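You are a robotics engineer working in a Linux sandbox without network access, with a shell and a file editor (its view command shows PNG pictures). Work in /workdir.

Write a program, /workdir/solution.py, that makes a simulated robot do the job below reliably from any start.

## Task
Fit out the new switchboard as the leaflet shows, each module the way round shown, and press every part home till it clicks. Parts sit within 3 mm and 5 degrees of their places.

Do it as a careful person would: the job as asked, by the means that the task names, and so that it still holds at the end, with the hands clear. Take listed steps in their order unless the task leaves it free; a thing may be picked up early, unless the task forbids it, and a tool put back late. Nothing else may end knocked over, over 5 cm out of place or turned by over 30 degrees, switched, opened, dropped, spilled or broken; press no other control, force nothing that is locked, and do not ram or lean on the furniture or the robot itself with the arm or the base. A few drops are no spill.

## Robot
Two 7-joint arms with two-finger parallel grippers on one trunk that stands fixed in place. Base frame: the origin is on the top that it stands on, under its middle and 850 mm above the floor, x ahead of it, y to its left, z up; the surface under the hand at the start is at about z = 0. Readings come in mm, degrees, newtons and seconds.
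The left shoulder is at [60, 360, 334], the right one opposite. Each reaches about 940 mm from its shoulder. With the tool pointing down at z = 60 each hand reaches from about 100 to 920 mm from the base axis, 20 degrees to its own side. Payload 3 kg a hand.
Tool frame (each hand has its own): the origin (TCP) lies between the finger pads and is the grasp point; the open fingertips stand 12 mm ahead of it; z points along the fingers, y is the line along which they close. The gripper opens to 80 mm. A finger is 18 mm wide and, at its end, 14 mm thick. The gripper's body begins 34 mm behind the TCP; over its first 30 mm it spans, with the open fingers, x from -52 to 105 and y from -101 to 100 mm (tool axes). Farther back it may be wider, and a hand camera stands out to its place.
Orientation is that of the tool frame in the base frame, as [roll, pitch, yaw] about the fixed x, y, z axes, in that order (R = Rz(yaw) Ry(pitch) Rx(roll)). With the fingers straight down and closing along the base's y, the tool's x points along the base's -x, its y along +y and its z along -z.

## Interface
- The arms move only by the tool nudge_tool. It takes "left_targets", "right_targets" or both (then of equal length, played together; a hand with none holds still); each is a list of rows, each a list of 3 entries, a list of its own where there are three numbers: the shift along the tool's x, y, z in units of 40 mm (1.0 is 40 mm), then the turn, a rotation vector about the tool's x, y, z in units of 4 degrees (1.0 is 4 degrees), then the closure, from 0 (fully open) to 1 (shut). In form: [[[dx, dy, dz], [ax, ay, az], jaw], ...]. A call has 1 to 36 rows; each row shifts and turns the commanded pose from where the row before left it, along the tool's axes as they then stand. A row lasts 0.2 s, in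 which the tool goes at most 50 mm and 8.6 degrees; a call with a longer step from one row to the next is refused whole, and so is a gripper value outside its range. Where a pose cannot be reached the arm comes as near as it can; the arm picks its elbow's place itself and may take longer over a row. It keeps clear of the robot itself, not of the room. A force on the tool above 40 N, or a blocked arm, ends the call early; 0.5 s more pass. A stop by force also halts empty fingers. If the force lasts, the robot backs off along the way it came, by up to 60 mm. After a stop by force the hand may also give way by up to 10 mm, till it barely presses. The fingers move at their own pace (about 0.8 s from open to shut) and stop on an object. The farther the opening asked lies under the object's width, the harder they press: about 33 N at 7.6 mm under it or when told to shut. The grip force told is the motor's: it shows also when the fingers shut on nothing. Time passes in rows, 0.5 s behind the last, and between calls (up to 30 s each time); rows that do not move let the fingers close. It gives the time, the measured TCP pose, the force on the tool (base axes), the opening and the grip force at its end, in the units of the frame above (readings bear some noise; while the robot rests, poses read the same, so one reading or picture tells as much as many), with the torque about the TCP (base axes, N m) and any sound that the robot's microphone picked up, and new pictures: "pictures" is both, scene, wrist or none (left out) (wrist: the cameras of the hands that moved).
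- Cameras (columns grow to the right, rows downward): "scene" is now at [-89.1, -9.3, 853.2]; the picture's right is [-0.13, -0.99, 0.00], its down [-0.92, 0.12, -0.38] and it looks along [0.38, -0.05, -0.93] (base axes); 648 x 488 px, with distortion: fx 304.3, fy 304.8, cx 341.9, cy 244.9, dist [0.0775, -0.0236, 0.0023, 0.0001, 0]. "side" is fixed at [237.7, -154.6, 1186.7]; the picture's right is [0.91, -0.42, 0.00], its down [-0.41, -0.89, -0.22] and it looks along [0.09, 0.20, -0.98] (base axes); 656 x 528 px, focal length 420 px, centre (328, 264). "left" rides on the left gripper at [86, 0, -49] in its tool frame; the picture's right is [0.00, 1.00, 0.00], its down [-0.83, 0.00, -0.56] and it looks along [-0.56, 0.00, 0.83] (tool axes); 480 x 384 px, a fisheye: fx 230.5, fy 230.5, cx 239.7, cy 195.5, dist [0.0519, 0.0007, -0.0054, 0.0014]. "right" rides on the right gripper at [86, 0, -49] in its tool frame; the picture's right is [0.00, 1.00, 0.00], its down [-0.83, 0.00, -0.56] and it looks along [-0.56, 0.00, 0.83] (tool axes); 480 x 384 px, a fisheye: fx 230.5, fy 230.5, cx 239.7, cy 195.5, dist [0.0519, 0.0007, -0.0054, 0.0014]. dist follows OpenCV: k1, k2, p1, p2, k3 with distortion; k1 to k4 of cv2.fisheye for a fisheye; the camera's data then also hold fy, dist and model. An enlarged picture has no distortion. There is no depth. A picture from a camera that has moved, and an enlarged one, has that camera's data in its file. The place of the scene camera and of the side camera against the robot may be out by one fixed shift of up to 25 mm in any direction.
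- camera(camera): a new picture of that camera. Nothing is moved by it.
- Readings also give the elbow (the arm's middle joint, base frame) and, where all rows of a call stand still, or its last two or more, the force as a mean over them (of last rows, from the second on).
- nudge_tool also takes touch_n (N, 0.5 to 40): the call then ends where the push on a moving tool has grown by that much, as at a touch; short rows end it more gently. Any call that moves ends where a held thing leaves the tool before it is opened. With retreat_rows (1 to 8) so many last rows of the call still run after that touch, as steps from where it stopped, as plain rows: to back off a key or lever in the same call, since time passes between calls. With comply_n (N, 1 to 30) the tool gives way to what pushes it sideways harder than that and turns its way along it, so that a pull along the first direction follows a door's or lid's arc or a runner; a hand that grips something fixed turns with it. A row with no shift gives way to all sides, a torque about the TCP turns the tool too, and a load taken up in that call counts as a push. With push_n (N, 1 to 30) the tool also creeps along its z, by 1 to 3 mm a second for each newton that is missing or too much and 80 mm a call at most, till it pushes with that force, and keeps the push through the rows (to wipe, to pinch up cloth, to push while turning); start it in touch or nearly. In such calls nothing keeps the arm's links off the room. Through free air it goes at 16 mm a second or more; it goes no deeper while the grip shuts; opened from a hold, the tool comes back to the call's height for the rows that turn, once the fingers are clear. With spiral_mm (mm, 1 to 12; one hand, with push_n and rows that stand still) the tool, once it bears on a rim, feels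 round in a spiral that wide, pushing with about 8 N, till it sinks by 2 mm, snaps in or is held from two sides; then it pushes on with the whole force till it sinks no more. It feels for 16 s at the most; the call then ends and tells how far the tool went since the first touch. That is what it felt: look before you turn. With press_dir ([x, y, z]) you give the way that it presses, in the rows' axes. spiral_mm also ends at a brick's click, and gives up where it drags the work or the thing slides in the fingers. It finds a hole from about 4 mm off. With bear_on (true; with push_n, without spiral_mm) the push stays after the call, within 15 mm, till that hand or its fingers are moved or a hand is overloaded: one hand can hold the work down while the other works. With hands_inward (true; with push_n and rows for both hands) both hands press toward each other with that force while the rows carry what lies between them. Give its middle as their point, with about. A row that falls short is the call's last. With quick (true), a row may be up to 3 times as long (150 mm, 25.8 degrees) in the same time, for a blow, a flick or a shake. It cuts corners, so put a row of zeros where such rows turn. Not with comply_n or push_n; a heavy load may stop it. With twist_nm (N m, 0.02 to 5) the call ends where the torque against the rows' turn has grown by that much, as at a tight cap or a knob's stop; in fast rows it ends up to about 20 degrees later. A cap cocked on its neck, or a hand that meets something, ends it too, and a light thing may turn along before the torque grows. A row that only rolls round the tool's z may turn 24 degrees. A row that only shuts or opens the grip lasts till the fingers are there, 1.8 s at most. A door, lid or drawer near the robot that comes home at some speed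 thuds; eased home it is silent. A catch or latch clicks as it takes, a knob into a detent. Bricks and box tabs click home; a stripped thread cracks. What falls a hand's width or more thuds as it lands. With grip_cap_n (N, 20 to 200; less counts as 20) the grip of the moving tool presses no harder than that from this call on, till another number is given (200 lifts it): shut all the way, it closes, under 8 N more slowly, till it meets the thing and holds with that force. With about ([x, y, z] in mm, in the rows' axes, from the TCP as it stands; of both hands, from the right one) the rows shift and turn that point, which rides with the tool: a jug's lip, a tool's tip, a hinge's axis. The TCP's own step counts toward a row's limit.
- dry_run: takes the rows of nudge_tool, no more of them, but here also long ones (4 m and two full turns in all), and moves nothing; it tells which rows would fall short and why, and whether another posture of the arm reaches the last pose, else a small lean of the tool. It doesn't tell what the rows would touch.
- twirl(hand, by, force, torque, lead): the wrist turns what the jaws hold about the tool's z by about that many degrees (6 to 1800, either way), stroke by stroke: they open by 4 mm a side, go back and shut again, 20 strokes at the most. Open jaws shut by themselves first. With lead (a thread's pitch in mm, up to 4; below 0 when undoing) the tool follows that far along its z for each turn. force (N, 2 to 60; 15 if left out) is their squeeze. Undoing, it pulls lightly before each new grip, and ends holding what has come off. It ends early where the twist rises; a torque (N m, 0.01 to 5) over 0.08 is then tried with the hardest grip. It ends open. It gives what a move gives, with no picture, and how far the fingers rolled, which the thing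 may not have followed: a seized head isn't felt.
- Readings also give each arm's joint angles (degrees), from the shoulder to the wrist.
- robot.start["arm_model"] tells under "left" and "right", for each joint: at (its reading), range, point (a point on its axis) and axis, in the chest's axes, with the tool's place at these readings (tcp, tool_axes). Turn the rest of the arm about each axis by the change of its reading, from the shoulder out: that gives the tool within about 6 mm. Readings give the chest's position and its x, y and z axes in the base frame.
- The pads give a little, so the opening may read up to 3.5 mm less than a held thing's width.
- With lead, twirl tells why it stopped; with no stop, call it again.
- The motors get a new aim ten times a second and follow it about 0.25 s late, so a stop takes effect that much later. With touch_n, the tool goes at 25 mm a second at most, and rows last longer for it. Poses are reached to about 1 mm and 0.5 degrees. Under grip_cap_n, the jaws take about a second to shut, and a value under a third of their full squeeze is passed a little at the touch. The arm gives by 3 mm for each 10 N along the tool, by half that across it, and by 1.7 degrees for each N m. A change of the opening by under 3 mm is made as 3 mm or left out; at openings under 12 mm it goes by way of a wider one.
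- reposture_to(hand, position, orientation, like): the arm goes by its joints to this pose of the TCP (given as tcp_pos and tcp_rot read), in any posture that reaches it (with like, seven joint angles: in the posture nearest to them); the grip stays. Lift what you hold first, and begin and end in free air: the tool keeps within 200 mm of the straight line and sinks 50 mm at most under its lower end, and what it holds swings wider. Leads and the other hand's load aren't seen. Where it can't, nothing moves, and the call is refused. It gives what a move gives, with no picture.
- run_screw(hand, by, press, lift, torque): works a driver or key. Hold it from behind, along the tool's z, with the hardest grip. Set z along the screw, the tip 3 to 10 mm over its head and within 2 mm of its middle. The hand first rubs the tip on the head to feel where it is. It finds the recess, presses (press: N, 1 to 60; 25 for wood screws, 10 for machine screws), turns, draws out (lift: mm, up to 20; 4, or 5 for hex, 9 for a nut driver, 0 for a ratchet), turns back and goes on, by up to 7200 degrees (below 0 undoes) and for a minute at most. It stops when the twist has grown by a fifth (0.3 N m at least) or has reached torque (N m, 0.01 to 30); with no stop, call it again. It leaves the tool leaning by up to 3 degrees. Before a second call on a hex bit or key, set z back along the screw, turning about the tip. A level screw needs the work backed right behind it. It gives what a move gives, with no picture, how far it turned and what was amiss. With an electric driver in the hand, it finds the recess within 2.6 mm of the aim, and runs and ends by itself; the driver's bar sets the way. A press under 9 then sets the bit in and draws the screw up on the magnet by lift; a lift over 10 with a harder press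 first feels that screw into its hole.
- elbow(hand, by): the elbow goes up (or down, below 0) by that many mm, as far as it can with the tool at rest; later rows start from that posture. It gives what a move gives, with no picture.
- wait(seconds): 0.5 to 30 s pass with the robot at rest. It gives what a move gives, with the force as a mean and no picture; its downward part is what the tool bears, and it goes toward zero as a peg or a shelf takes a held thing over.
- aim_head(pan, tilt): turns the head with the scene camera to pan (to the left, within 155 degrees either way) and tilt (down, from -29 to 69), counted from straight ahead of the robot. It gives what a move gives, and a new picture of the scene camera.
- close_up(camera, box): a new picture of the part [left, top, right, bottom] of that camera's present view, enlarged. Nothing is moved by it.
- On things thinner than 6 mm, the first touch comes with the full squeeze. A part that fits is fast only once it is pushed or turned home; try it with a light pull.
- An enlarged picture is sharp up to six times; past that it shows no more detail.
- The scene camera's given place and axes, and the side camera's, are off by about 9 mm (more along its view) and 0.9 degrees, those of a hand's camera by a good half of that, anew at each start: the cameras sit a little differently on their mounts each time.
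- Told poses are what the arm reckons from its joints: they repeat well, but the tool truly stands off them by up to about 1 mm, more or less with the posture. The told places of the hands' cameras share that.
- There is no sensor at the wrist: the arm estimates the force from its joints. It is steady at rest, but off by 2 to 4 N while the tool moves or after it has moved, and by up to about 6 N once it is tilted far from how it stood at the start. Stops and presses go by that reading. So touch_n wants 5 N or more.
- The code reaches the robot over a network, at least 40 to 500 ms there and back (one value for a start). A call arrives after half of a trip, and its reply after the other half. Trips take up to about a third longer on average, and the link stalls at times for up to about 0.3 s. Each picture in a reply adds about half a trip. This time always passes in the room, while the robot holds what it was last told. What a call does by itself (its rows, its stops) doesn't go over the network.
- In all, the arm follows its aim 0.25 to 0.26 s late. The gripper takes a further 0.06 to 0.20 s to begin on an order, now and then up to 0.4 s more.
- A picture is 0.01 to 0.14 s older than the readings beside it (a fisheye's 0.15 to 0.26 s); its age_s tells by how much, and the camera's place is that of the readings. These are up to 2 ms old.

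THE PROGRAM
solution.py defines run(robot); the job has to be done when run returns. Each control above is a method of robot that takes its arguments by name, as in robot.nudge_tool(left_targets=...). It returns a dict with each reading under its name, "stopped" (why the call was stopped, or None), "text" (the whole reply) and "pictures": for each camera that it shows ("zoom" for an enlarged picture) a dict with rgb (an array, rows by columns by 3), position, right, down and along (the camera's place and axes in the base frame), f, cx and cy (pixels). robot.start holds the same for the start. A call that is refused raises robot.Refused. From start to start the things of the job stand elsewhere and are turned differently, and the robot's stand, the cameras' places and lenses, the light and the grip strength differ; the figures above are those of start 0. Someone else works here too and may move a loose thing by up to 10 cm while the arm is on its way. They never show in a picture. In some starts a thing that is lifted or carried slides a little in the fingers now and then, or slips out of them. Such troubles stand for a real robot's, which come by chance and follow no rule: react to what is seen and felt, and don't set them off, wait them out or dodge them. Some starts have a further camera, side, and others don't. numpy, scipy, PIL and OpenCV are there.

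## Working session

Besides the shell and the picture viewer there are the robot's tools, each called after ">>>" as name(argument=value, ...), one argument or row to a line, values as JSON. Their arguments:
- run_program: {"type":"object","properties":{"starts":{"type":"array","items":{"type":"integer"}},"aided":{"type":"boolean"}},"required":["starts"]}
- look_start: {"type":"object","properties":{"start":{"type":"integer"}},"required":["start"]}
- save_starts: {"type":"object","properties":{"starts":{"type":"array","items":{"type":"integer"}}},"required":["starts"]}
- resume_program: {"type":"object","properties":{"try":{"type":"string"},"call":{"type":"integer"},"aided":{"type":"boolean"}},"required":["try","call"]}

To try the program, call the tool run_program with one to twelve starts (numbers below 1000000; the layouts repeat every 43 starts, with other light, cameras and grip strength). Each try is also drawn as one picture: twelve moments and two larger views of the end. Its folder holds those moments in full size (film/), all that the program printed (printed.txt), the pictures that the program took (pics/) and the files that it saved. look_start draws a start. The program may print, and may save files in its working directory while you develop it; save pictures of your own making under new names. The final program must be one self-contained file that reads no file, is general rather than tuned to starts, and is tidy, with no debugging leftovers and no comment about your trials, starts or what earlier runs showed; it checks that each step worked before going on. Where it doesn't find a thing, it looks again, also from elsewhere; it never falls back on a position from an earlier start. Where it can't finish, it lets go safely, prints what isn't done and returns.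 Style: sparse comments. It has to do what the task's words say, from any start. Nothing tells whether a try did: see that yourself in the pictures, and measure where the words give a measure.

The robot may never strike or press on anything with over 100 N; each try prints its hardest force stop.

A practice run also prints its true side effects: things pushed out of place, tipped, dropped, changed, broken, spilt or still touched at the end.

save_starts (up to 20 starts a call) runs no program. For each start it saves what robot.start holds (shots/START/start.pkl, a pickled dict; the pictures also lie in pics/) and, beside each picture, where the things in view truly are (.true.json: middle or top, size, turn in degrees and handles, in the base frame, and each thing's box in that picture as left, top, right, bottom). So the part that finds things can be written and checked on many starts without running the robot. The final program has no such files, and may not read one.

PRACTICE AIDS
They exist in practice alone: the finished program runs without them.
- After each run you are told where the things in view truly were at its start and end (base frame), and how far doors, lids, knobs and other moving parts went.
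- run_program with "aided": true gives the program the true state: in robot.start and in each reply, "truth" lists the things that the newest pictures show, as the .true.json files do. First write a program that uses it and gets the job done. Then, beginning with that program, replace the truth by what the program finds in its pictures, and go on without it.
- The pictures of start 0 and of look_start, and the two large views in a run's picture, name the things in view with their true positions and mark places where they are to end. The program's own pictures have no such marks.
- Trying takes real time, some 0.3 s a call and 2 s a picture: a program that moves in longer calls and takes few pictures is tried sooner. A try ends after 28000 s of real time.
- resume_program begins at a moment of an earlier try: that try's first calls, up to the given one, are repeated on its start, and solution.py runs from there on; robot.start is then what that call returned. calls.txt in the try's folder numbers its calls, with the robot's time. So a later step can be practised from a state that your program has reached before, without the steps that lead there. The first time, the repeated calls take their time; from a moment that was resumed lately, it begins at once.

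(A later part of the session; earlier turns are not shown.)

```bash
cd /workdir && cat src/d_motion.py dbg.py build.sh
```

```text
# ---------------------------------------------------------------- arms

LIMITS = np.array([[-164, 164], [-99, 99], [-164, 164], [6, 174], [-164, 164], [-33, 179], [-209, 119]])
UPPER_ARM, FOREARM, WRIST = np.array([82.5, 0, 316]), np.array([-82.5, 0, 384]), np.array([-88, 0, 207])
HAND_RIM = np.array([[x, y, -40] for x, y in ((130, 0), (-52, 0), (0, 101), (0, -101),
                                              (20, 98), (20, -98), (-20, 98), (-20, -98))])
BASE_RADIUS = 101
FINGER_REACH = 12
FINGERTIPS = np.array([(9, 0, FINGER_REACH), (-9, 0, FINGER_REACH)])
CARRY_HEIGHT = 110


class Trouble(Exception):
    """A step did not work."""


@dataclass
class Load:
    """What a hand holds: where it stood, the tool's planned pose in its frame, and how it has slid from that."""
    kind: str
    origin: np.ndarray
    hold: np.ndarray
    slide: np.ndarray
    width: float
    reversed: bool = False

    @property
    def place(self):
        return self.slide @ np.linalg.inv(self.hold)


def free_lean(z, height):
    """How far the tool may lean at z on a way that crosses at that height."""
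    return np.interp(z, [72, height], [0, 32])


class Kinematics:
    def __init__(self, start, side):
        self.sign = 1 if side == 'right' else -1
        self.shoulder = np.add(start['chest position'], start['arm_model'][side]['point'][0])
        self.refused = []

    def chain(self, joints):
        """Elbow, wrist and tool positions and tool rotations for rows of joint angles."""
        q = np.atleast_2d(joints) * [self.sign, 1, self.sign, 1, self.sign, 1, self.sign]
        upper = turn('ZYZ', q[:, :3])
        fore = upper @ turn('y', q[:, 3:4])
        hand = fore @ turn('ZY', q[:, 4:6])
        elbow = self.shoulder + upper @ UPPER_ARM
        wrist = elbow + fore @ FOREARM
        return elbow, wrist, wrist + hand @ WRIST, hand @ turn('z', q[:, 6:])

    def postures(self, tool):
        """All postures that reach a pose, over a grid of angles of the last joint."""
        q7 = np.arange(LIMITS[6, 0] + 1, LIMITS[6, 1], 2.0)
        wrist = tool[:3, :3] @ turn('z', -self.sign * q7[:, None])
        span = np.einsum('nji,nj->ni', wrist, tool[:3, 3] - wrist @ WRIST - self.shoulder)
        upper, fore = norm(UPPER_ARM), norm(FOREARM)
        with np.errstate(invalid='ignore'):
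            q4 = (np.arccos((norm(span) ** 2 - upper ** 2 - fore ** 2) / (2 * upper * fore))
                  + np.arcsin(UPPER_ARM[0] / upper) - np.arcsin(FOREARM[0] / fore))
            across = UPPER_ARM[0] * np.cos(q4) - UPPER_ARM[2] * np.sin(q4) + FOREARM[0]
            along = UPPER_ARM[0] * np.sin(q4) + UPPER_ARM[2] * np.cos(q4) + FOREARM[2]
            swivel = np.arcsin(-self.sign * span[:, 1] / across)
        found = [np.zeros((0, 7))]
        real = np.isfinite(swivel)
        if real.any():
            q7, wrist, span, q4, across, along, swivel = (
                values[real] for values in (q7, wrist, span, q4, across, along, swivel))
            for q5 in (swivel, np.copysign(np.pi, swivel) - swivel):
                q6 = np.arctan2(across * np.cos(q5), along) - np.arctan2(span[:, 0], span[:, 2])
                lower = np.c_[np.degrees(q4), np.degrees(q5), wrap(np.degrees(q6) - 90) + 90]
                arm = wrist @ turn('YZY', lower * [1, self.sign, 1]).transpose(0, 2, 1)
                angles = np.degrees([self.sign * np.arctan2(arm[:, 1, 2], arm[:, 0, 2]),
                                     np.arccos(np.clip(arm[:, 2, 2], -1, 1)),
                                     self.sign * np.arctan2(arm[:, 2, 1], -arm[:, 2, 0])]).T
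                found += [np.c_[angles, lower, q7], np.c_[wrap(angles * [1, -1, 1] + [180, 0, 180]), lower, q7]]
        found = np.vstack(found)
        found = found[((found > LIMITS[:, 0] + 1) & (found < LIMITS[:, 1] - 1)).all(1) & (np.abs(found[:, 1]) < 82)]
        return found[self.wrist_gap(found) > 2] if len(found) else found

    @staticmethod
    def features(joints):
        """Coordinates in which distance means motion, also with the upper arm upright."""
        q1, q2, q3 = joints[:, :3].T
        return np.c_[q1 + q3, 2 * q2 * np.cos(np.radians(q1)), 2 * q2 * np.sin(np.radians(q1)),
                     0.6 * q1, 0.6 * q3, joints[:, 3:]]

    @staticmethod
    def wrist_gap(joints):
        """The gap between the wrist's housings and the arm's own shoulder, all taken as balls."""
        upper = turn('ZYZ', joints[:, :3])
        fore = upper @ turn('YZ', joints[:, 3:5])
        centre = upper @ (UPPER_ARM + turn('y', joints[:, 3:4]) @ FOREARM)[..., None]
        wrist = centre + np.concatenate([fore @ np.array([[0, 84, 0], [0, 81, -63], [0, 0, 4]]).T,
                                         fore @ turn('y', joints[:, 5:6]) @ np.array([[-88, 0, -6], [-88, 0, 60]]).T], 2)
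        shoulder = turn('z', joints[:, :1]) @ np.array([[0, -86, 0], [0, 88, 0], [0, 0, 0], [0, 0, -80], [0, 0, -160]]).T
        gaps = np.linalg.norm(shoulder[..., None] - wrist[:, :, None], axis=1) - [123, 103, 122, 111, 113]
        return gaps.min((1, 2))

    def body_gap(self, joints):
        """The gap between the arm and the mast or the other arm's shoulder."""
        elbow, wrist, tip, rotation = self.chain(joints)
        flange, other = tip - WRIST[2] * rotation[:, :, 2], self.shoulder * [1, -1, 1]
        mast = norm(np.linspace(elbow, wrist, 6)[..., :2]).min(0)
        return np.minimum(np.minimum(norm(flange - other), norm(wrist - other)) - 205, mast - 105)

    def strain(self, joints):
        """Grows near joint limits, near the robot itself, with the elbow swung aside and near refused postures."""
        margin = np.minimum(joints - LIMITS[:, 0], LIMITS[:, 1] - joints)
        strain = 400 * (np.exp(-margin / [8, 8, 8, 5, 5, 5, 8])).sum(1)
        strain += 2000 * np.exp(-np.maximum(self.wrist_gap(joints), -30) / 5)
        strain += 1000 * np.exp(-np.maximum(self.body_gap(joints), -30) / 8)
        # Folded with the wrist turned this way, the arm drifts toward its own shoulder.
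        strain += 600 * (joints[:, 4] < -90) * np.clip((joints[:, 3] - 150) / 10, 0, 1)
        strain += 0.1 * (joints[:, 1] * np.sin(np.radians(joints[:, 2]))) ** 2 + 0.01 * joints[:, 2] ** 2
        for refused in self.refused:
            strain += 30000 * np.exp(-(norm(self.features(joints) - self.features(refused[None])) / 12) ** 2)
        return strain

    def room(self, tool):
        """How far the hand stays off the two arms' bases."""
        rim = apply(tool, HAND_RIM)[:, :2]
        return min(norm(rim - self.shoulder[:2] * [1, side]).min() for side in (1, -1)) - BASE_RADIUS

    def ease(self, tool):
        """The least strain with which a pose is reached."""
        postures = self.postures(tool)
        return self.strain(postures).min() if len(postures) and self.room(tool) >= 0 else np.inf

    def outward(self, place):
        way = (place - self.shoulder) * [1, 1, 0]
        return way / norm(way)

    def is_cramped(self, tool):
        """Close to the arm's base with the camera outward, where a lean frees the wrist."""
        return norm((tool[:3, 3] - self.shoulder)[:2]) < 205 and tool[:3, 0] @ self.outward(tool[:3, 3]) > 0.5

    def leaning(self, tool, angle):
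        about = Rotation.from_rotvec(angle * np.cross(self.outward(tool[:3, 3]), [0, 0, 1]), degrees=True)
        return pose(tool[:3, 3], about.as_matrix() @ tool[:3, :3])

    def follow(self, joints, tools, height):
        """The smoothest row of postures along a row of tool poses, and its cost.

        High up the tool may lean outward, which lets the wrist turn over.
        """
        layers, sources, cost = [np.array([joints])], [], np.zeros(1)
        allowed = min(0, self.room(tools[0]), self.room(tools[-1])) - 2
        for tool in tools:
            last = tool is tools[-1]
            leans = {lean: self.leaning(tool, lean) for lean in range(0, 1 if last else int(free_lean(tool[2, 3], height)) + 1, 8)}
            options = {lean: self.postures(leant) for lean, leant in leans.items() if self.room(leant) >= allowed}
            if not sum(map(len, options.values())):
                return np.inf, None
            layer = np.vstack(list(options.values()))
            steps = cdist(self.features(layers[-1]), self.features(layer), 'sqeuclidean') + cost[:, None]
            sources.append(steps.argmin(0))
            cost = steps.min(0) + self.strain(layer) * (20 if last else 0.5)
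            cost += np.concatenate([np.full(len(postures), 3 * lean) for lean, postures in options.items()])
            layers.append(layer)
        index, postures = cost.argmin(), []
        for layer, source in zip(layers[::-1], sources[::-1]):
            postures.insert(0, layer[index])
            index = source[index]
        return cost.min(), postures

    def strays(self, first, last, line, height, tilt):
        """How badly a plain joint move leaves a line of points or the upright, or grazes the arm; 1 is fair."""
        between = np.linspace(first, last, 9)[1:-1]
        places, rotations = self.chain(between)[2:]
        off = norm(places[:, None] - line).min(1) / np.interp(places[:, 2], [80, 110], [3, 9])
        lean = np.degrees(np.arccos(np.clip(-rotations[:, 2, 2], -1, 1))) - tilt - free_lean(places[:, 2], height)
        return max(off.max(), lean.max() / 4, 1 - self.wrist_gap(between).min() / 2)

    def thinned(self, joints, postures, *route):
        """The fewest of these postures that still keep the tool on the line."""
        chosen = [joints]
        while postures:
            near = [i for i, posture in enumerate(postures) if np.abs(posture - chosen[-1]).max() < 60]
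            index = next((i for i in near[::-1] if self.strays(chosen[-1], postures[i], *route) < 1), 0)
            if self.strays(chosen[-1], postures[index], *route) > 2.5:
                return None
            chosen.append(postures[index])
            postures = postures[index + 1:]
        return chosen[1:]

    def climb(self, place, height):
        """Corners of the way up from a place; near its base the arm can only rise slantwise."""
        steep = max(min(height, 74 + 0.55 * (norm((place - self.shoulder)[:2]) - 162)), place[2])
        out = self.outward(place) * max(height - steep, 0) / 0.55
        return [np.r_[place[:2], steep], np.r_[(place + out)[:2], max(height, steep)]]

    def leg(self, joints, tool, goal, height):
        """Postures that take the tool up, across and down to the goal, or None."""
        corners = np.array([tool[:3, 3], *self.climb(tool[:3, 3], height),
                            *self.climb(goal[:3, 3], height)[::-1], goal[:3, 3]])
        lengths = norm(np.diff(corners, axis=0))
        marks = np.r_[0, np.cumsum(lengths + 1e-3)]
        line = np.array([np.interp(np.linspace(0, marks[-1], 400), marks, axis) for axis in corners.T]).T
        crossing = np.array([0, 0, 1, 0, 0])
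        swing, leans, plans = wrap(yaw_of(goal) - yaw_of(tool)), np.array([lean_of(tool), lean_of(goal)]), []
        for by in (swing, swing - np.copysign(360, swing)):
            counts = np.ceil(np.maximum(lengths / 15 - 0.01, crossing * max(abs(by) / 10, 10))).astype(int)
            stations = [(start + (end - start) * t, done + share * (t - 1))
                        for start, end, count, share, done in zip(corners, corners[1:], counts, crossing, crossing.cumsum())
                        for t in np.linspace(0, 1, count + 1)[1:]]
            tools = [pointing_down(place, yaw_of(tool) + by * t, leans @ (1 - t, t)) for place, t in stations]
            cost, postures = self.follow(joints, tools, height)
            postures = postures and self.thinned(joints, postures, line, height, np.abs(leans).max())
            if postures:
                plans.append((cost + 20 * abs(by), postures))
        return min(plans, key=lambda plan: plan[0])[1] if plans else None

    def ways(self, joints, tool, goal, height):
        """The direct way, then ways over open ground, where the wrist can unwind."""
        yield self.leg(joints, tool, goal, height)
        for yaw in sorted(range(0, 360, 60), key=lambda yaw: abs(wrap(yaw - yaw_of(tool)))):
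            halt = pointing_down([305, -40 * self.sign, height + 15], yaw)
            first = self.leg(joints, tool, halt, height)
            second = first and self.leg(first[-1], halt, goal, height)
            yield second and first + second

    def plan(self, joints, tool, goal, height):
        """The first way that ends in an easy posture, else the one that ends easiest."""
        found, easy = [], self.ease(goal) + 100
        for postures in filter(None, self.ways(joints, tool, goal, height)):
            found.append((self.strain(postures[-1][None])[0], postures))
            if found[-1][0] < easy:
                break
        return min(found, key=lambda way: way[0])[1] if found else None


class Arm:
    def __init__(self, robot, side):
        self.robot, self.side, self.reply = robot, side, robot.start
        self.kinematics = Kinematics(robot.start, side)
        self.aim, self.opening = self.tool, 80
        self.lens = lens = robot.start['pictures'][side]
        axes = Rotation.from_matrix(np.c_[lens['right'], lens['down'], lens['along']]).as_matrix()
        self.lens_place = np.linalg.inv(self.tool) @ pose(lens['position'], axes)
        self.mount, self.calibrated = np.zeros(6), False
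        self.held, self.lost, self.clicked = None, None, False

    def reading(self, name):
        return np.array(self.reply[f'{self.side}_{name}'], float)

    @property
    def tool(self):
        return pose(self.reading('tcp_pos'), turn('xyz', self.reading('tcp_rot')))

    def listen(self, reply):
        self.clicked |= any('heard' in line and ('snap' in line or 'click' in line) for line in reply['text'].split('\n'))
        return reply

    def take_in(self, reply, goal):
        """Keeps the readings of a move; gives why it was stopped, if it was."""
        self.reply = self.listen(reply)
        stopped = reply['stopped'] or ('out of reach' if 'out of reach' in reply['text'] else None)
        self.aim = self.tool if stopped else goal
        note_reply(self, stopped)
        if stopped and 'blocked' in stopped:
            self.kinematics.refused.append(self.reading('joint angles'))
        if self.held and self.reading('width') < self.held.width - 3:
            self.held, self.lost = None, self.held
            raise Trouble('the part slipped out of the fingers')
        return stopped

    def glide(self, stations, **options):
        """Moves through a row of poses; gives why it was stopped, if it was."""
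        twists = map(twist_between, [self.aim, *stations], stations)
        rows = [[(twist[:3] / 40).tolist(), (twist[3:] / 4).tolist(), 1 - self.opening / 80] for twist in twists]
        return self.take_in(self.robot.nudge_tool(**{f'{self.side}_targets': rows}, **options), stations[-1])

    def nudge(self, goal=None, opening=None, pace=15, **options):
        """A straight move, pace mm a row."""
        self.opening = self.opening if opening is None else float(opening)
        twist = twist_between(self.aim, self.aim if goal is None else goal)
        count = int(min(36, max(1, np.ceil(norm(twist[:3]) / pace), np.ceil(norm(twist[3:]) / 5))))
        return self.glide([twisted(self.aim, twist * (i + 1) / count) for i in range(count)], **options)

    def rub(self, radius):
        """Moves level in a widening spiral, and back to its middle."""
        return self.glide([*(shifted(self.aim, turn('z', 30 * i)[:, 0] * radius * i / 35) for i in range(1, 36)), self.aim])

    def adopt(self, joints):
        """Goes by the joints to a posture; tells whether the arm got there."""
        (place,), (rotation,) = self.kinematics.chain(joints)[2:]
        try:
            reply = self.robot.reposture_to(hand=self.side, position=place.tolist(), like=joints.tolist(),
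                                            orientation=Rotation.from_matrix(rotation).as_euler('xyz', degrees=True).tolist())
            stopped = self.take_in(reply, pose(place, rotation))
        except self.robot.Refused:
            log('REFUSED', np.round(joints), np.round(place))
            stopped = 'blocked'
        if stopped and 'blocked' not in stopped:
            raise Trouble(stopped)
        if stopped:
            self.kinematics.refused.append(joints)
        return not stopped

    def travel(self, goal, height=CARRY_HEIGHT):
        """Moves up, across and down through free air, minding the arm's posture."""
        kinematics, escapes = self.kinematics, 0
        for attempt in range(15):
            postures = kinematics.plan(self.reading('joint angles'), self.tool, goal, height)
            if postures and all(self.adopt(joints) for joints in postures):
                return
            cramped = norm((self.tool[:3, 3] - kinematics.shoulder)[:2]) < 235
            if cramped and escapes < 4 and (not postures or attempt % 3 == 2):
                log('ESCAPE')
                away = 18 * kinematics.outward(self.tool[:3, 3]) + (0, 0, 12)
                self.nudge(shifted(kinematics.leaning(self.tool, 3), away), pace=6)
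                kinematics.refused.clear()
                escapes += 1
            elif not postures:
                break
        raise Trouble(f'the {self.side} arm finds no way to {np.round(goal[:3, 3])}')

    def blocks(self):
        half = float(self.reading('width')) / 2
        return np.array([*(block(20, 15.5, -10, 13, y=side * (half + 7.4)) for side in (1, -1)),
                         *(block(24, 33, -40, -8, y=side * (half + 16)) for side in (1, -1)),
                         block(87, 202, -100, -33, x=-8.5)])

    def look(self, points):
        """An enlarged picture of the hand's camera round these points."""
        lens = self.lens
        local = apply(np.linalg.inv(self.tool @ twisted(self.lens_place, self.mount)), points)
        slant = np.arctan2(norm(local[:, :2]), local[:, 2])
        radius = lens['f'] * slant * (1 + lens['dist'][0] * slant ** 2)
        pixels = local[:, :2] * (radius / (norm(local[:, :2]) + 1e-9))[:, None] + [lens['cx'], lens['cy']]
        size = np.array(lens['rgb'].shape[1::-1])
        pixels = np.clip(pixels, 0, size)
        half = np.clip(np.ptp(pixels, axis=0).max() / 2, 45, 170)
        middle = np.clip((pixels.min(0) + pixels.max(0)) / 2, half, size - half)
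        box = [int(value) for value in (*(middle - half), *(middle + half))]
        picture = self.listen(self.robot.close_up(camera=self.side, box=box))['pictures']['zoom']
        return View(picture, self.tool @ self.lens_place, self.mount, [(self.tool, self.blocks())])


import pickle, traceback, builtins, time as _time
np.set_printoptions(precision=2,suppress=True,linewidth=200,legacy='1.25')
_View=View.__init__
_n=[0];_calls=[0]
_log=open('log.txt','w');_jl=open('joints.txt','w');_al=open('adopt.txt','w')
def log(*a): builtins.print(*a,file=_log,flush=True)
def print(*a): log('PRINT',*a);builtins.print(*a)
def _init(self,picture,told,mount,blockers):
    _View(self,picture,told,mount,blockers);_n[0]+=1;self.n=_n[0]
    p=dict(picture);p.update(told=told,mount=mount.copy(),blockers=blockers);self.picture=p;self.canvas=np.asarray(p['rgb'])[:,:,::-1].copy()
    pickle.dump(p,open('v%03d.pkl'%self.n,'wb'));_log.write('[v%03d] '%self.n)
    cv2.imwrite('v%03d.jpg'%self.n,self.canvas)
View.__init__=_init
def show(v,items):
    im=v.canvas
    for shape,T in items:
        c=Contour(v,shape,T,1,[s2.solid(T2) for s2,T2 in items if s2 is not shape])
        if not c.count: continue
        w=c.nearest(c.moves(T),.45)[1]**2
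        for e,wi in zip(v.project(apply(T,shape.edges[c.shown])),w):
            m=e.mean(0);e=m+(e-m)*.5
            cv2.line(im,tuple((e[0]*16).astype(int)),tuple((e[1]*16).astype(int)),(0,255,0) if wi>.4 else (255,0,255),1,cv2.LINE_AA,4)
    cv2.imwrite('v%03d.jpg'%v.n,im)
def note_reply(arm,stopped):
    q=arm.reading('joint angles')
    if q[3]>150 and arm.tool[2,3]<90: builtins.print(_calls[0],arm.tool[:3,3].round(),round(lean_of(arm.tool)),q.round(),'gap',arm.kinematics.wrist_gap(q[None]).round(),stopped and stopped[:60],file=_jl,flush=True)
    h=[l for l in arm.reply['text'].split('\n') if 'heard' in l]
    if h or (stopped and 'the force' not in stopped[:45]): log('   !',_calls[0],arm.tool[:3,3].round(),'w',arm.reading('width'),h,stopped)
def _plain(x):
    if isinstance(x,(Sighting,Load)): return (type(x).__name__,dict(x.__dict__))
    return x
def _back(x):
    return globals()[x[0]](**x[1]) if isinstance(x,tuple) and x and x[0] in('Sighting','Load') else x
def checkpoint(job,name):
    log('=====' if name in SHAPES else '  --',name,'t',(job.arm or job.arms['left']).reply['time'],'call',_calls[0])
    d={k:v for k,v in job.__dict__.items() if k not in('robot','arms','arm','board')}
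    d['seen']=[_plain(s) for s in job.seen];d['released']=_plain(job.released)
    arms={s:{k:_plain(v) for k,v in a.__dict__.items() if k not in('robot','kinematics')} for s,a in job.arms.items()}
    pickle.dump((d,arms,job.arm and job.arm.side),open('state%d.pk'%_calls[0],'wb'))
def restore(robot,f):
    d,arms,side=pickle.load(open('/workdir/runs/'+f+'.pk','rb'))
    job=Job.__new__(Job);job.__dict__.update(d);job.seen=[_back(s) for s in job.seen];job.robot=robot;job.arms={};job.released=_back(d.get('released'));job.__dict__.setdefault('misses',0);job.__dict__.setdefault('dropped',{});job.__dict__.setdefault('tray_end',460);job.__dict__.setdefault('case_lost',False)
    for s,v in arms.items():
        a=job.arms[s]=Arm.__new__(Arm);a.__dict__.update({k:_back(x) for k,x in v.items()});a.robot=robot;a.__dict__.setdefault('lost',None);a.kinematics=Kinematics(robot.start,s);a.reply=robot.start
    job.arm=job.arms.get(side);job.board=assembly(job.fitted);_calls[0]=int(f.split('state')[1])
    return job
class _Counting:
    def __init__(s,r): s._r=r;s._q={};s.start=r.start;s.Refused=r.Refused
    def __getattr__(s,n):
        def f(**k):
            _calls[0]+=1
            try: r=getattr(s._r,n)(**k)
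            except s.Refused as e:
                if n=='reposture_to': _al.write(repr((_calls[0],k['hand'],list(s._q.get(k['hand'],[])),k['like'],None,str(e)))+'\n');_al.flush()
                raise
            if n=='reposture_to': _al.write(repr((_calls[0],k['hand'],list(s._q.get(k['hand'],[])),k['like'],list(r[k['hand']+'_joint angles']),r['stopped']))+'\n');_al.flush()
            for h in ('left','right'):
                if h+'_joint angles' in r: s._q[h]=r[h+'_joint angles']
            if r.get('stopped') and 'force' in r['stopped'] and 'as much as was asked' not in r['stopped']: log('   ! FORCE',_calls[0],r['stopped'][:200])
            return r
        return f
_run=run
def run(robot):
    try: _run(_Counting(robot))
    except Exception as e:
        log(traceback.format_exc());builtins.print('EXC',repr(e))
    log('END calls',_calls[0])
#!/bin/bash
cd /workdir; cat src/a_head.py src/b_shapes.py src/c_vision.py src/d_motion.py "$@" > solution.py; python3 -m py_compile solution.py
```

```bash
cd /workdir && sed -n 1,300p src/e_job.py
```

```text
# ---------------------------------------------------------------- the job

# The leaflet's steps; places are in the case's frame, whose y points to the yellow arrow.
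SUNK = 12.5
STEPS = [(kind, flat(*place)) for kind, place in (
    ('black rocker', (-56.25, 32, SUNK)), ('black rocker', (-33.75, 32, SUNK)),
    ('blue bell push', (-11.25, 32, SUNK)), ('blank module', (11.25, 32, SUNK)),
    ('fan regulator', (45, 32, SUNK)),
    ('white outlet', (-45, -32, SUNK)), ('black rocker', (-11.25, -32, SUNK)),
    ('red lamp rocker', (11.25, -32, SUNK)), ('grey outlet', (45, -32, SUNK)),
    (COVER, (0, 0, 36)),
    ('knob', (45, 32, 45.5)),
    ('green cap', (-45, -32, 36.5)), ('orange cap', (45, -32, 36.5)))]


@dataclass
class Handling:
    """How a kind of part is taken, put in and pressed, in its own frame."""
    grips: list         # each the tool's yaw, its place along x, the width between the fingers, and its rank
    height: float       # of the TCP in the grip
    entry: float = 0    # how far over its seat it begins to go in
    let_go: float = 0   # how far over its seat it may be let go
    floor: float = 0    # the level that the fingertips must not pass while they hold it
    spot: np.ndarray = None     # where the fingertips press
    spread: float = 0   # their opening for that


def handling_of_fallen(kind):
    """With the camera's side toward the part's top, a lean of the hand raises that top."""
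    (height, width), shape = FALLEN[kind][3:], SHAPES[kind]
    x, _, z = apply(shape.attitude, (0, 0, height))
    return Handling([(0, x, width, 0), (180, x, width, 2 * (FALLEN[kind][2] < 180))], max(20, z, shape.top - 12))


ACROSS = [(90, 0, 21.7, 0), (270, 0, 21.7, 0), (0, 0, 44, 1), (180, 0, 44, 1)]
ROCKER = Handling(ACROSS, 36.5, 23.5, 20.5, 50.5, flat(4, -7, 35.7))
WIDE = Handling([(yaw, 0, 44, 0) for yaw in QUARTERS], 36.5, 23.5, 20.5, 50.5, flat(0, 0, FACE), spread=14)
CAP = Handling([(90, 0, 13.8, 0), (270, 0, 13.8, 0)], 27, 9, 6, 0, flat(0, 0, 26.2))
HANDLING = {
    'black rocker': ROCKER, 'blue bell push': ROCKER, 'red lamp rocker': ROCKER,
    'blank module': Handling(ACROSS, 36.5, 23.5, 20.5, 50.5, flat(4, 0, FACE)),
    'fan regulator': WIDE, 'white outlet': WIDE, 'grey outlet': WIDE, 'green cap': CAP, 'orange cap': CAP,
    'knob': Handling([(yaw, 0, 25, yaw % 180 == 0) for yaw in QUARTERS], 18, 9.5, 6.5, 0, flat(0, 0, 16)),
    # The cover's middle bar ends lower than the modules, so one edge of the tilted fingers presses it.
    COVER: Handling([(180, 45, 18, 0), (0, 45, 18, 1), (0, -45, 18, 1), (180, -45, 18, 2)], 12.5, 9.5, 11, 46,
                    pose((0, -2, 8), turn('x', 15)) @ flat(0, 14, 0)),
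    **{kind: handling_of_fallen(kind) for kind in FALLEN},
}
PARKING = {'left': pointing_down((380, 500, 380), 180), 'right': pointing_down((280, -620, 400), 135)}
WINDOWS = {'case': [(265, -50, 130), (265, -230, 130), (265, 130, 130)],
           COVER: [(300, -385, 130), (300, -540, 130), (300, -230, 130)],
           'tray': [(305, y, 100) for y in (150, 300, 450)]}
BACK_OF_COUNTER = 430
STEEPEST_LEAN, LEANING_HEIGHT = 72, 38


def square(x, y, half, z):
    return np.array([(x + a * half, y + b * half, z) for a in (-1, 1) for b in (-1, 1)])


def corners(kind, place):
    points = SHAPES[kind].edges.reshape(-1, 3)
    return apply(place, np.stack(np.meshgrid(*np.c_[points.min(0), points.max(0)]), -1).reshape(-1, 3))


def upright(tool):
    return pointing_down(tool[:3, 3], yaw_of(tool))


def unrolled(tool):
    return pointing_down(tool[:3, 3], yaw_of(tool), lean_of(tool))


def at_height(tool, z):
    return shifted(tool, (0, 0, z - tool[2, 3]))


def grip_width(kind, hold):
    return next(width for yaw, _, width, _ in HANDLING[kind].grips if abs(wrap(yaw - yaw_of(hold))) < 45)


def fallen_kinds(kind):
    return [name for name in FALLEN if FALLEN[name][0] == kind]


class Job:
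    def __init__(self, robot):
        self.robot = robot
        self.arms = {side: Arm(robot, side) for side in ('left', 'right')}
        self.arm = None
        self.seen, self.fitted, self.barred = [], [], []
        self.case, self.board = None, assembly([])
        self.case_lost, self.case_rough = True, True
        self.tray_yaw, self.tray_end = None, None
        self.released, self.misses = None, 0
        self.dropped, self.searches = {}, []

    def use(self, side):
        """Only one arm at a time is out over the work."""
        if self.arm is not self.arms[side]:
            other = self.arms['right' if side == 'left' else 'left']
            other.travel(PARKING[other.side])
            self.arm, self.case_rough = self.arms[side], True
        if not self.arm.calibrated:
            self.calibrate()

    # ---- finding things

    def is_board(self, view, part):
        return is_over(self.case, part.place) and (part.kind == COVER or shows_through(view, self.board, self.case, part))

    def note(self, view, kinds, window, least=FAIR):
        """Brings what is known of a window of the counter up to date."""
        levels = [TRAY_FLOOR, COUNTER]
        if self.dropped.keys() & kinds and apart(self.case, flat(*window)) < 135 + window[2]:
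            levels.append(CASE_TOP)
        found = [sighting for sighting in recognise(view, kinds, window, self.case, levels)
                 if sighting.support > least and not self.is_board(view, sighting)]
        self.seen = found + [old for old in self.seen if not (
            old.kind in kinds and np.abs(old.place[:2, 3] - window[:2]).max() < window[2] - 8
            or any(apart(old.place, new.place) < 20 for new in found))]
        return found

    def lose_sight(self, kind, y):
        self.seen, self.dropped[kind] = [part for part in self.seen if part.kind != kind], y
        self.plan_searches(kind)

    def plan_searches(self, kind):
        middle = self.dropped.get(kind, 300)
        windows = WINDOWS.get(kind) or [(305, middle + y, 100) for y in (0, -200, 200, -400, 400) if -350 < middle + y < 850]
        self.searches = [(window, yaw) for yaw in (0, 40, -40) for window in windows]

    def overlook(self, window, yaw=0):
        x, y, half = window
        self.arm.travel(pointing_down((max(x + 40, 345), y, 220), yaw))
        return self.arm.look(square(x, y, half + (25 if half < 120 else 60), 30))

    def search(self, kind, window, yaw):
        """Looks for a part that is missing; for a small one, enlarged patch by patch."""
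        view = self.overlook(window, yaw)
        if kind == COVER:
            self.note(view, [kind], window)
            return
        for x in 135, 225, 315, 400:
            for y in window[1] - 50, window[1] + 50:
                self.note(self.arm.look(square(x, y, 75, 20)), SMALL_PARTS + fallen_kinds(kind), (x, y, 55), CLEAR)

    def find_case(self):
        board = assembly(STEPS[:len(self.fitted) + bool(self.released)])
        windows = WINDOWS['case'] if self.case is None else [(*self.case[:2, 3], 130), *WINDOWS['case']]
        for yaw in (0, 40, -40):
            for window in windows:
                view = self.overlook(window, yaw)
                fits = [fit_freely(view, board, place @ flat(0, 0, 0, angle), 6)
                        for place in likely_places(view, board, COUNTER, window, 2) for angle in (0, 180)]
                fits = [(borne.mean() - 0.06 * colour_misfit(view, board, place), place) for place, borne in fits]
                log('find case', [(p[:3, 3], round(yaw_of(p)), round(s, 2)) for s, p in fits])
                support, place = max(fits, key=lambda fitted: fitted[0], default=(0, None))
                if support > FAIR:
                    along = view.camera[:3, 2]
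                    self.case = flat(*place[:3, 3] - along * place[2, 3] / along[2], yaw_of(place))
                    self.case_lost, self.case_rough = False, True
                    return
        raise Trouble('the case is nowhere to be seen')

    def calibrate(self):
        """Finds how the hand's camera sits on its mount, from views of the case from three sides."""
        arm, board = self.arm, self.board
        for attempt in range(4):
            if self.case_lost or attempt:
                self.find_case()
            views = []
            for yaw, back, z in ((90, 10, 150), (0, 30, 125), (-90, 20, 110)):
                yaw += yaw_of(self.case) + 25 * attempt
                arm.travel(pointing_down(apply(flat(*self.case[:2, 3], z, yaw), (-back, 0, 0)), yaw))
                view = arm.look(corners('case', self.case))
                place, borne = fit_freely(view, board, self.case, 20)
                views.append((view.told, np.linalg.inv(view.camera) @ place, borne.mean()))

            def misfit(values):
                case = flat(*values[6:8], 0, values[8])
                return np.concatenate([*(twist_between(case, twisted(told, values[:6]) @ seen) * [1, 1, 1, 2, 2, 2]
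                                         for told, seen, _ in views), values[:6] * [0.1, 0.1, 0.1, 1, 1, 1]])

            result = least_squares(misfit, np.r_[arm.mount, self.case[:2, 3], yaw_of(self.case)])
            log('calib', result.x, [round(v[2], 2) for v in views], np.abs(result.fun[:-6]).max())
            if np.abs(result.fun[:-6]).max() < 1.5 and min(support for _, _, support in views) > FAIR:
                arm.mount, arm.calibrated = result.x[:6], True
                self.case = flat(*result.x[6:8], 0, result.x[8])
                return
        raise Trouble(f'the {arm.side} camera cannot be calibrated')

    def read_tray(self):
        """The parts lie on the tray all one way round, which the rockers show."""
        for yaw in (0, 40, -40):
            for window in WINDOWS['tray']:
                self.note(self.overlook(window, yaw), SMALL_PARTS, window, CLEAR)
            log([(s.kind, s.place[:2, 3].round().tolist(), round(yaw_of(s.place)), round(s.support, 2)) for s in self.seen])
            yaws = np.array([yaw_of(part.place) for part in self.seen if SHAPES[part.kind].lookalikes != (0,)])
            agreeing = (np.abs(wrap(yaws[:, None] - yaws)) < 6).sum(1)
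            if agreeing.max(initial=0) >= 3:
                self.tray_yaw, self.tray_end = yaws[agreeing.argmax()], max(part.place[1, 3] for part in self.seen) + 45
                return
        raise Trouble('the tray of parts is nowhere to be seen')

    def way_round(self, part):
        """A part that looks the same both ways round is taken to lie as the others do."""
        if SHAPES[part.kind].lookalikes == (0,):
            period = 1 if part.kind == 'knob' else 180
            off = yaw_of(part.place) - self.tray_yaw
            return part.place @ flat(0, 0, 0, wrap(off, period) - off)
        return part.place

    # ---- taking a part

    def finger_room(self, kind, place, hold):
        """The free space beside the fingers when they lie against the part."""
        room, back = 30, np.linalg.inv(place @ hold)
        for other in self.seen:
            if apart(other.place, place) > 20 and other.kind != COVER:
                x, y, z = apply(back @ other.place, SHAPES[other.kind].edges.reshape(-1, 3)).T
                beside = (z < FINGER_REACH + 2) & (np.abs(x) < 11)
                room = min([room, *(np.abs(y[beside]) - grip_width(kind, hold) / 2 - 14)])
        return room

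    def choose_hold(self, part, seat):
        """The cost of the easiest grip on a part, and the tool's pose for it in the part's frame."""
        way, place, ease, options = HANDLING[part.kind], self.way_round(part), self.arm.kinematics.ease, []
        for yaw, slide, _, rank in way.grips:
            hold = pointing_down((slide, 0, way.height), yaw)
            tool = place @ hold
            if part.kind != COVER:
                tool = pointing_down(tool[:3, 3], yaw_of(tool), -9 * self.arm.kinematics.is_cramped(tool))
                hold = np.linalg.inv(place) @ tool
            x, _, z = apply(tool, HAND_RIM).T
            too_far = max(0, (x - 0.7 * z).max() - BACK_OF_COUNTER)
            failures = sum(apart(tool, bad) < 10 and abs(wrap(yaw_of(tool) - yaw_of(bad))) < 15 for bad in self.barred)
            cost = (ease(tool) + ease(shifted(tool, (0, 0, 28))) + ease(self.case @ seat @ hold)
                    + (10 * too_far if too_far < 50 or part.kind == COVER else np.inf)
                    + 100 * max(0, 4 - self.finger_room(part.kind, place, hold)) ** 2
                    + 0.3 * abs(wrap(yaw_of(tool) - yaw_of(self.arm.aim))) + 500 * rank + 5000 * failures)
            options.append((cost, hold))
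        return min(options, key=lambda option: option[0])

    def approach(self, kind, seat):
        """Brings the hand over a part of this kind, as a fresh close look shows it; gives the part and the hold."""
        wanted = [kind, *fallen_kinds(kind)]
        for _ in range(12):
            options = [(*self.choose_hold(part, seat), part) for part in self.seen if part.kind in wanted]
            options = [option for option in options if option[0] < np.inf]
            if not options:
                if not self.searches:
                    break
                self.search(kind, *self.searches.pop(0))
                continue
            strays = [option for option in options if option[2].kind in FALLEN or is_over(self.case, option[2].place)]
            _, hold, part = min(strays or options, key=lambda option: option[0])
            tool = self.way_round(part) @ hold
            hover = unrolled(at_height(tool, tool[2, 3] + (32 if part.kind in SMALL_PARTS else 46)))
            self.seen.remove(part)
            self.barred.append(hover)
            self.arm.travel(hover)
            self.barred.pop()
            x, y = part.place[:2, 3]
            view = self.arm.look(corners(kind, part.place) if kind == COVER else square(x, y, 50, part.place[2, 3] + 21))
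            upset = part.kind in FALLEN or kind in self.dropped
            for part in self.note(view, wanted if kind == COVER else SMALL_PARTS + wanted[1:] * upset, (x, y, 42)):
                show(view, [(SHAPES[part.kind], part.place)])
                if part.kind in wanted:
                    cost, hold = self.choose_hold(part, seat)
                    tool = self.way_round(part) @ hold
                    log('close', part.kind, part.place[:3, 3], round(yaw_of(part.place), 1), 'sup %.2f ev %.0f cost %.0f' % (part.support, part.evidence, cost), 'hold', round(yaw_of(hold)))
                    if part.support < GOOD:
                        self.seen.remove(part)
                    elif cost < np.inf and apart(tool, hover) < 8 and abs(wrap(yaw_of(tool) - yaw_of(hover))) < 15:
                        return part, hold
        raise Trouble(f'no {kind} is to be seen within reach')

    def lower(self, goal, gap):
        """Goes down to the goal, making up for the arm's lag from gap mm above it; ends at a touch.

        Gives how far above the goal the tool stands.
        """
        arm = self.arm
        above = shifted(goal, (0, 0, gap))
        if not arm.nudge(above, pace=5, touch_n=9):
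            lag = (arm.tool[:3, 3] - above[:3, 3]) * [1, 1, 0]
            arm.nudge(shifted(goal, -lag), pace=2, touch_n=9)
        log('  lower end', arm.tool[:3, 3] - goal[:3, 3], arm.reading('wrist_force'))
        return arm.tool[2, 3] - goal[2, 3]

    def take(self, kind, place, hold):
        """From above a part: grips it and lifts it."""
        arm, width = self.arm, grip_width(kind, hold)
        tool = place @ hold @ flat(0, (0, 1.3, -1.3)[self.misses % 3], 0)
        hover = at_height(tool, arm.aim[2, 3])
        arm.nudge(hover, opening=width + (7 if is_over(self.case, place) else np.clip(self.finger_room(kind, place, hold), 4, 12)))
        arm.nudge()
        self.misses += 1
```

```bash
cd /workdir && sed -n 301,570p src/e_job.py; cat p10.py e10.py p11.py e11.py
```

```text
        self.barred.append(tool)
        if self.lower(tool, SHAPES[kind].top + FINGER_REACH + 3 - hold[2, 3]) > 2.5:
            arm.nudge(hover)
            raise Trouble(f'the fingers met something beside the {kind}')
        arm.nudge(opening=0)
        log('  gripped', arm.reading('width'), arm.reading('gripper_force'))
        if not -3.5 < arm.reading('width') - width < 1.5:
            arm.nudge(opening=width + 6)
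            arm.nudge(hover)
            raise Trouble(f'the {kind} is not between the fingers')
        self.seen = [other for other in self.seen if apart(other.place, place) > 10]
        self.released, self.misses, self.barred = None, 0, []
        slide = np.linalg.inv(arm.tool) @ place @ upright(hold)
        slide[1, 3] = 0
        arm.held = Load(kind, place, upright(hold), slide, float(arm.reading('width')))
        arm.nudge(unrolled(hover), pace=6)

    def bare_ground(self):
        """The plainest place on the counter beyond the tray, with room for the hand behind it."""
        view = self.overlook((360, self.tray_end + 200, 130))
        patch = np.stack(np.meshgrid(np.arange(-90, 90, 3), np.arange(-50, 130, 3), 0), -1)[:, :, 0]

        def clutter(place):
            colours = np.log(cv2.GaussianBlur(view.sample(view.project(patch + place)), (0, 0), 2) + 15)
            return np.percentile(norm(colours - np.median(colours, (0, 1))), 97)

        return min(((x, self.tray_end + y, COUNTER) for x in (340, 370, 400) for y in (100, 140, 180, 220)), key=clutter)

    def stand_up(self, part, hold):
        """Sets a fallen part down on bare ground, turned toward upright as far as the hand can lean."""
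        arm, shape, kind = self.arm, SHAPES[part.kind], FALLEN[part.kind][0]
        tilt = tilt_of(part.place @ shape.attitude)
        toward_top = tilt > 165 or abs(yaw_of(hold)) < 90
        hover = arm.aim
        x, y, z = self.bare_ground()
        arm.travel(hover)
        self.take(part.kind, part.place, hold)
        above = pointing_down((x, y, CARRY_HEIGHT), -90 if toward_top else 90)
        tool = pointing_down((x, y, z), yaw_of(above), min(tilt, STEEPEST_LEAN) if toward_top else 0)
        lowest = apply(tool @ arm.held.place, shape.edges)[..., 2].min()
        log('stand up', part.kind, round(tilt), x, round(y), toward_top, round(lowest, 1))
        arm.travel(above)
        arm.nudge(at_height(tool, CARRY_HEIGHT))
        self.lower(at_height(tool, max(-lowest - 0.5, LEANING_HEIGHT * (lean_of(tool) > 50))), 12)
        self.release()
        self.lose_sight(kind, y)
        self.seen.append(Sighting(kind, flat(x, y, z, yaw_of(above)), FAIR, 0))
        arm.nudge(at_height(arm.aim, CARRY_HEIGHT))
        arm.nudge(above, opening=80)

    def fetch(self, kind, seat):
        for _ in range(4):
            part, hold = self.approach(kind, seat)
            if part.kind == kind:
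                self.take(kind, self.way_round(part), hold)
                return
            self.stand_up(part, hold)
        raise Trouble(f'the {kind} does not stay upright')

    # ---- putting it in

    def track_case(self, view, blockers):
        case, borne = fit(view, self.board, self.case, [5, 5, 0, 0, 0, 1.5], [3, 3, 0, 0, 0, 1], blockers)
        log('case', twist_between(self.case, case)[[0, 1, 5]], round(borne.mean(), 2))
        # The slots repeat, so a case that has been moved may still seem to fit a little way off.
        if borne.mean() < 0.4 or not self.case_rough and apart(case, self.case) > 2.5:
            self.case_lost = True
            raise Trouble('the case is not where it was')
        self.case, self.case_rough = case, False

    def sight_seat(self, seat):
        """From above the seat: how the held part hangs, and where the seat is."""
        arm, load = self.arm, self.arm.held
        shape = joined([(load.kind, np.linalg.inv(load.hold))])
        view = arm.look(np.vstack([corners(load.kind, arm.tool @ load.place), square(*(self.case @ seat)[:2, 3], 50, 36)]))
        held, borne = fit(view, shape, arm.tool @ load.slide, [3, 1, 6, 0, 0, 0], [2, 0.7, 3, 0.4, 0.4, 0.5])
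        tipped, better = fit(view, shape, arm.tool @ load.slide, [6, 1, 6, 0, 9, 0], [2, 0.7, 3, 0.4, 3, 0.5])
        if better.mean() > borne.mean() + 0.15:
            held, borne = tipped, better
        log('held', twist_between(arm.tool, held), round(borne.mean(), 2), round(better.mean(), 2))
        if borne.mean() < GOOD:
            self.put_back()
            raise Trouble(f'the {load.kind} has shifted in the fingers')
        load.slide = np.linalg.inv(arm.tool) @ held
        self.track_case(view, [shape.solid(held)])
        show(view, [(shape, held), (self.board, self.case)])

    def release(self):
        arm, load = self.arm, self.arm.held
        arm.held = None
        arm.nudge(opening=grip_width(load.kind, load.hold) + 7)
        arm.nudge(shifted(arm.aim, (0, 0, 25)), pace=6)

    def put_back(self):
        arm, load = self.arm, self.arm.held
        tool = load.origin @ np.linalg.inv(load.place)
        arm.travel(unrolled(shifted(tool, (0, 0, 30))), 150 if load.kind == COVER else CARRY_HEIGHT)
        arm.nudge(shifted(tool, (0, 0, 30)))
        self.lower(shifted(tool, (0, 0, -1)), 12)
        self.release()
        if is_over(self.case, load.origin) and load.kind not in FALLEN:
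            self.released = load
        else:
            self.seen.append(Sighting(load.kind, load.origin, GOOD, 0))

    def insert(self, kind, seat):
        """Lets go of the held part once it has gone some way into its seat."""
        arm, load, way = self.arm, self.arm.held, HANDLING[kind]
        lift = self.board.top + 5 - seat[2, 3]

        def goal(above, aside=(0, 0)):
            return self.case @ seat @ flat(*aside, above) @ np.linalg.inv(load.place)

        arm.travel(unrolled(goal(lift)), 150 if kind == COVER else CARRY_HEIGHT)
        checkpoint(self, 'over')
        for aside in (0, 0), (0, 0), (1.3, 0), (-1.3, 0), (0, 1.3), (0, -1.3):
            for _ in range(3):
                self.sight_seat(seat)
                off = apart(goal(lift), arm.tool)
                arm.nudge(goal(lift))
                if off < 2:
                    break
            floor = way.floor + 2 * (load.hold[0, 3] < 0)
            depth = max(-1, floor - apply(goal(0), FINGERTIPS)[:, 2].min())
            arm.clicked = False
            reached = depth + self.lower(goal(depth, aside), max(way.entry + 3 - depth, 3))
            log('  reached', round(reached, 1), 'of', round(depth, 1))
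            if way.let_go < reached < way.entry + 3 and not floor:
                arm.nudge(push_n=9, spiral_mm=3)
                reached = arm.tool[2, 3] - goal(0)[2, 3]
                arm.aim = arm.tool
                log('  spiral', round(reached, 1), arm.tool[:3, 3] - goal(0)[:3, 3])
            if reached < max(way.let_go, depth + 1.2):
                self.released = load
                self.release()
                return
            arm.nudge(goal(lift, aside), pace=6)
        if way is CAP and not load.reversed:
            load.hold, load.origin, load.reversed = flat(0, 0, 0, 180) @ load.hold, load.origin @ flat(0, 0, 0, 180), True
        else:
            self.put_back()
        raise Trouble(f'the {kind} does not go in')

    def inspect(self, kind, seat):
        """Looks whether the part that was let go stands in its seat, and the case in its place."""
        arm, shape, way = self.arm, SHAPES[kind], HANDLING[kind]
        hover = self.case @ seat @ flat(0, 0, way.entry + 20) @ self.released.hold
        if norm(arm.tool[:3, 3] - hover[:3, 3]) > 25:
            arm.travel(hover)
        view = arm.look(np.vstack([corners(kind, self.case @ seat), square(*(self.case @ seat)[:2, 3], 45, 40)]))
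        place, borne = fit(view, shape, self.case @ seat @ flat(0, 0, way.entry / 2), [3, 3, way.entry / 2 + 2, 0, 0, 0],
                           [1, 1, 5, 1, 1, 0 if kind == 'knob' else 1], [self.board.solid(self.case)])
        log('inspect', twist_between(self.case @ seat, place), round(borne.mean(), 2))
        show(view, [(shape, place)])
        if kind in SMALL_PARTS or borne.mean() < CLEAR:
            self.track_case(view, [shape.solid(place)])
        return borne.mean() > FAIR

    def press(self, kind, seat, most):
        """Presses a part down with growing force till it clicks; gives how far over its seat it stayed."""
        arm, way = self.arm, HANDLING[kind]
        home = self.case @ seat @ way.spot @ pointing_down((0, 0, FINGER_REACH), yaw_of(self.released.hold))
        hover = shifted(home, (0, 0, way.entry + 6))
        above = at_height(home, max(hover[2, 3], arm.aim[2, 3]))
        if arm.nudge(above, opening=way.spread):
            arm.travel(upright(above))
        arm.nudge(hover)
        rest = arm.reading('wrist_force')[2]
        self.lower(shifted(home, (0, 0, -2)), way.entry)
        trace = []
        rubs = [4.5, 3.5, 2.5] if kind == COVER else []
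        for _ in range(24):
            trace.append('%.1f/%.0f' % (arm.tool[2, 3] - home[2, 3], arm.reading('wrist_force')[2] - rest))
            clicked, force = arm.clicked, arm.reading('wrist_force')[2] - rest
            if force > (22 if clicked else most) or arm.tool[2, 3] < home[2, 3] - 3:
                break
            if rubs and force > 7 and arm.tool[2, 3] > home[2, 3] + 3:
                # The cover lies on the modules' heads; slid about, it drops over them.
                trace.append('RUB')
                arm.rub(rubs.pop())
            elif arm.nudge(shifted(arm.aim, (0, 0, -1.5))) or clicked:
                break
        log('  press', *trace, 'CLICK' if arm.clicked else 'NO CLICK')
        proud = arm.tool[2, 3] - home[2, 3]
        arm.nudge(shifted(hover, (0, 0, 10)), pace=8)
        arm.nudge(upright(arm.aim), opening=80)
        return proud

    def install(self, kind, seat):
        if self.case_lost or self.tray_yaw is None:
            self.use('left')
            if self.case_lost:
                self.find_case()
            if self.tray_yaw is None:
                self.read_tray()
        self.use('right' if kind == COVER else 'left')
        if self.arm.held and self.arm.held.kind in FALLEN:
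            self.put_back()
        if not self.released:
            if not self.arm.held:
                self.fetch(kind, seat)
            self.insert(kind, seat)
        checkpoint(self, 'placed')
        seen = self.inspect(kind, seat)
        proud = self.press(kind, seat, 30 if seen else 8)
        if proud < -2.5:
            self.released = None
            raise Trouble(f'the {kind} is not in its seat')
        if not self.arm.clicked and (proud < HANDLING[kind].entry - 3 or not seen):
            proud = self.press(kind, seat, 32)
        if proud > HANDLING[kind].entry - 3:
            self.take(kind, self.case @ seat @ flat(0, 0, proud), self.released.hold)
        if proud > 2.5 or not self.arm.clicked:
            raise Trouble(f'the {kind} has not clicked home')
        self.released = None
        self.fitted.append((kind, seat))
        self.board = assembly(self.fitted)

    def back_off(self, kind, seat):
        arm = self.arm
        if arm and arm.lost:
            place = arm.tool @ arm.lost.place
            if arm.lost.kind == kind and apart(place, self.case @ seat) < 4:
                self.released = arm.lost
            self.lose_sight(kind, place[1, 3])
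            arm.lost = None
        if arm:
            clear = 95 if self.case is not None and is_over(self.case, arm.tool) else 70
            arm.nudge(unrolled(at_height(arm.tool, max(clear, arm.tool[2, 3]))), pace=8)
            if not arm.held:
                arm.nudge(opening=80)

    def attempt(self, action, *arguments):
        try:
            action(*arguments)
            return True
        except (Trouble, self.robot.Refused) as trouble:
            print(f'{action.__name__}: {trouble}')
            return False

    def run(self):
        for kind, seat in STEPS[len(self.fitted):]:
            checkpoint(self, kind)
            self.plan_searches(kind)
            for _ in range(7):
                if self.attempt(self.install, kind, seat):
                    break
                self.attempt(self.back_off, kind, seat)
            else:
                break
        for arm in self.arms.values():
            if arm.held:
                self.attempt(self.use, arm.side)
                self.attempt(self.put_back)
        if self.arm:
            self.attempt(self.arm.travel, PARKING[self.arm.side])
        undone = [kind for kind, _ in STEPS[len(self.fitted):]]
        print('Not fitted: ' + ', '.join(undone) if undone else 'Every part has clicked home.')


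def run(robot):
    Job(robot).run()
DROP_KINDS=['black rocker','blue bell push','fan regulator','white outlet','red lamp rocker'];DROP_SPAN=(0.2,0.7);DROP_LEAN=(20,35)
del STEPS[8:]
# simulated slips: the first time each chosen kind is carried, it is let go on the way, leaning
import random
_ins=Job.insert;_done=set();_rng=random.Random()
DROP=set(DROP_KINDS)
def _insert(self,kind,seat):
    arm=self.arm
    if kind in DROP and kind not in _done:
        _done.add(kind);load=arm.held
        g=self.case@seat@np.linalg.inv(load.place);t=_rng.uniform(*DROP_SPAN)
        p=arm.aim[:3,3]*(1-t)+g[:3,3]*t;p[0]=max(p[0],270);p[2]=110
        g=pointing_down(p,yaw_of(arm.aim));arm.travel(g)
        lean=_rng.uniform(*DROP_LEAN)
        arm.nudge(twisted(g,np.r_[0,0,0,lean*_rng.choice([-1,1]),_rng.uniform(-15,15),0]));arm.held=None
        arm.nudge(opening=grip_width(kind,load.hold)+8);arm.lost=load;arm.nudge(g)
        log('DROPPED',kind,p.round(),round(lean))
        raise Trouble('the part slipped out of the fingers')
    _ins(self,kind,seat)
Job.insert=_insert
PLAN=[('green cap',3,(50,75)),('orange cap',3,(50,75)),('knob',3,(60,75))]
import random
def _probe(robot):
    rng=random.Random();job=Job(robot);job.use('left');job.read_tray();arm=job.arm
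    for kind,times,leans in PLAN:
        seat=dict(STEPS)[kind];home=[p for p in job.seen if p.kind==kind][0].place;job.plan_searches(kind)
        for i in range(times+1):
            log('=====',kind,i,'t',arm.reply['time'],'call',_calls[0])
            for _ in range(3):
                if arm.held and arm.held.kind in FALLEN: job.put_back()
                if job.attempt(job.fetch,kind,seat): break
                job.attempt(job.back_off,kind,seat)
            else: break
            load=arm.held
            if i==times:
                load.origin=home;job.attempt(job.put_back);break
            def drop():
                g=pointing_down((360,job.tray_end+150,110),-90);arm.travel(g)
                lean=rng.uniform(*leans);arm.nudge(pointing_down((360,job.tray_end+150,rng.uniform(45,60)),-90,lean));arm.held=None
                arm.nudge(opening=grip_width(kind,load.hold)+10);arm.lost=load;arm.nudge(g);log('DROPPED',round(lean))
            job.attempt(drop)
            job.back_off(kind,seat)
def run(robot):
    try: _probe(_Counting(robot))
    except Exception as e: log(traceback.format_exc());builtins.print('EXC',repr(e))
```

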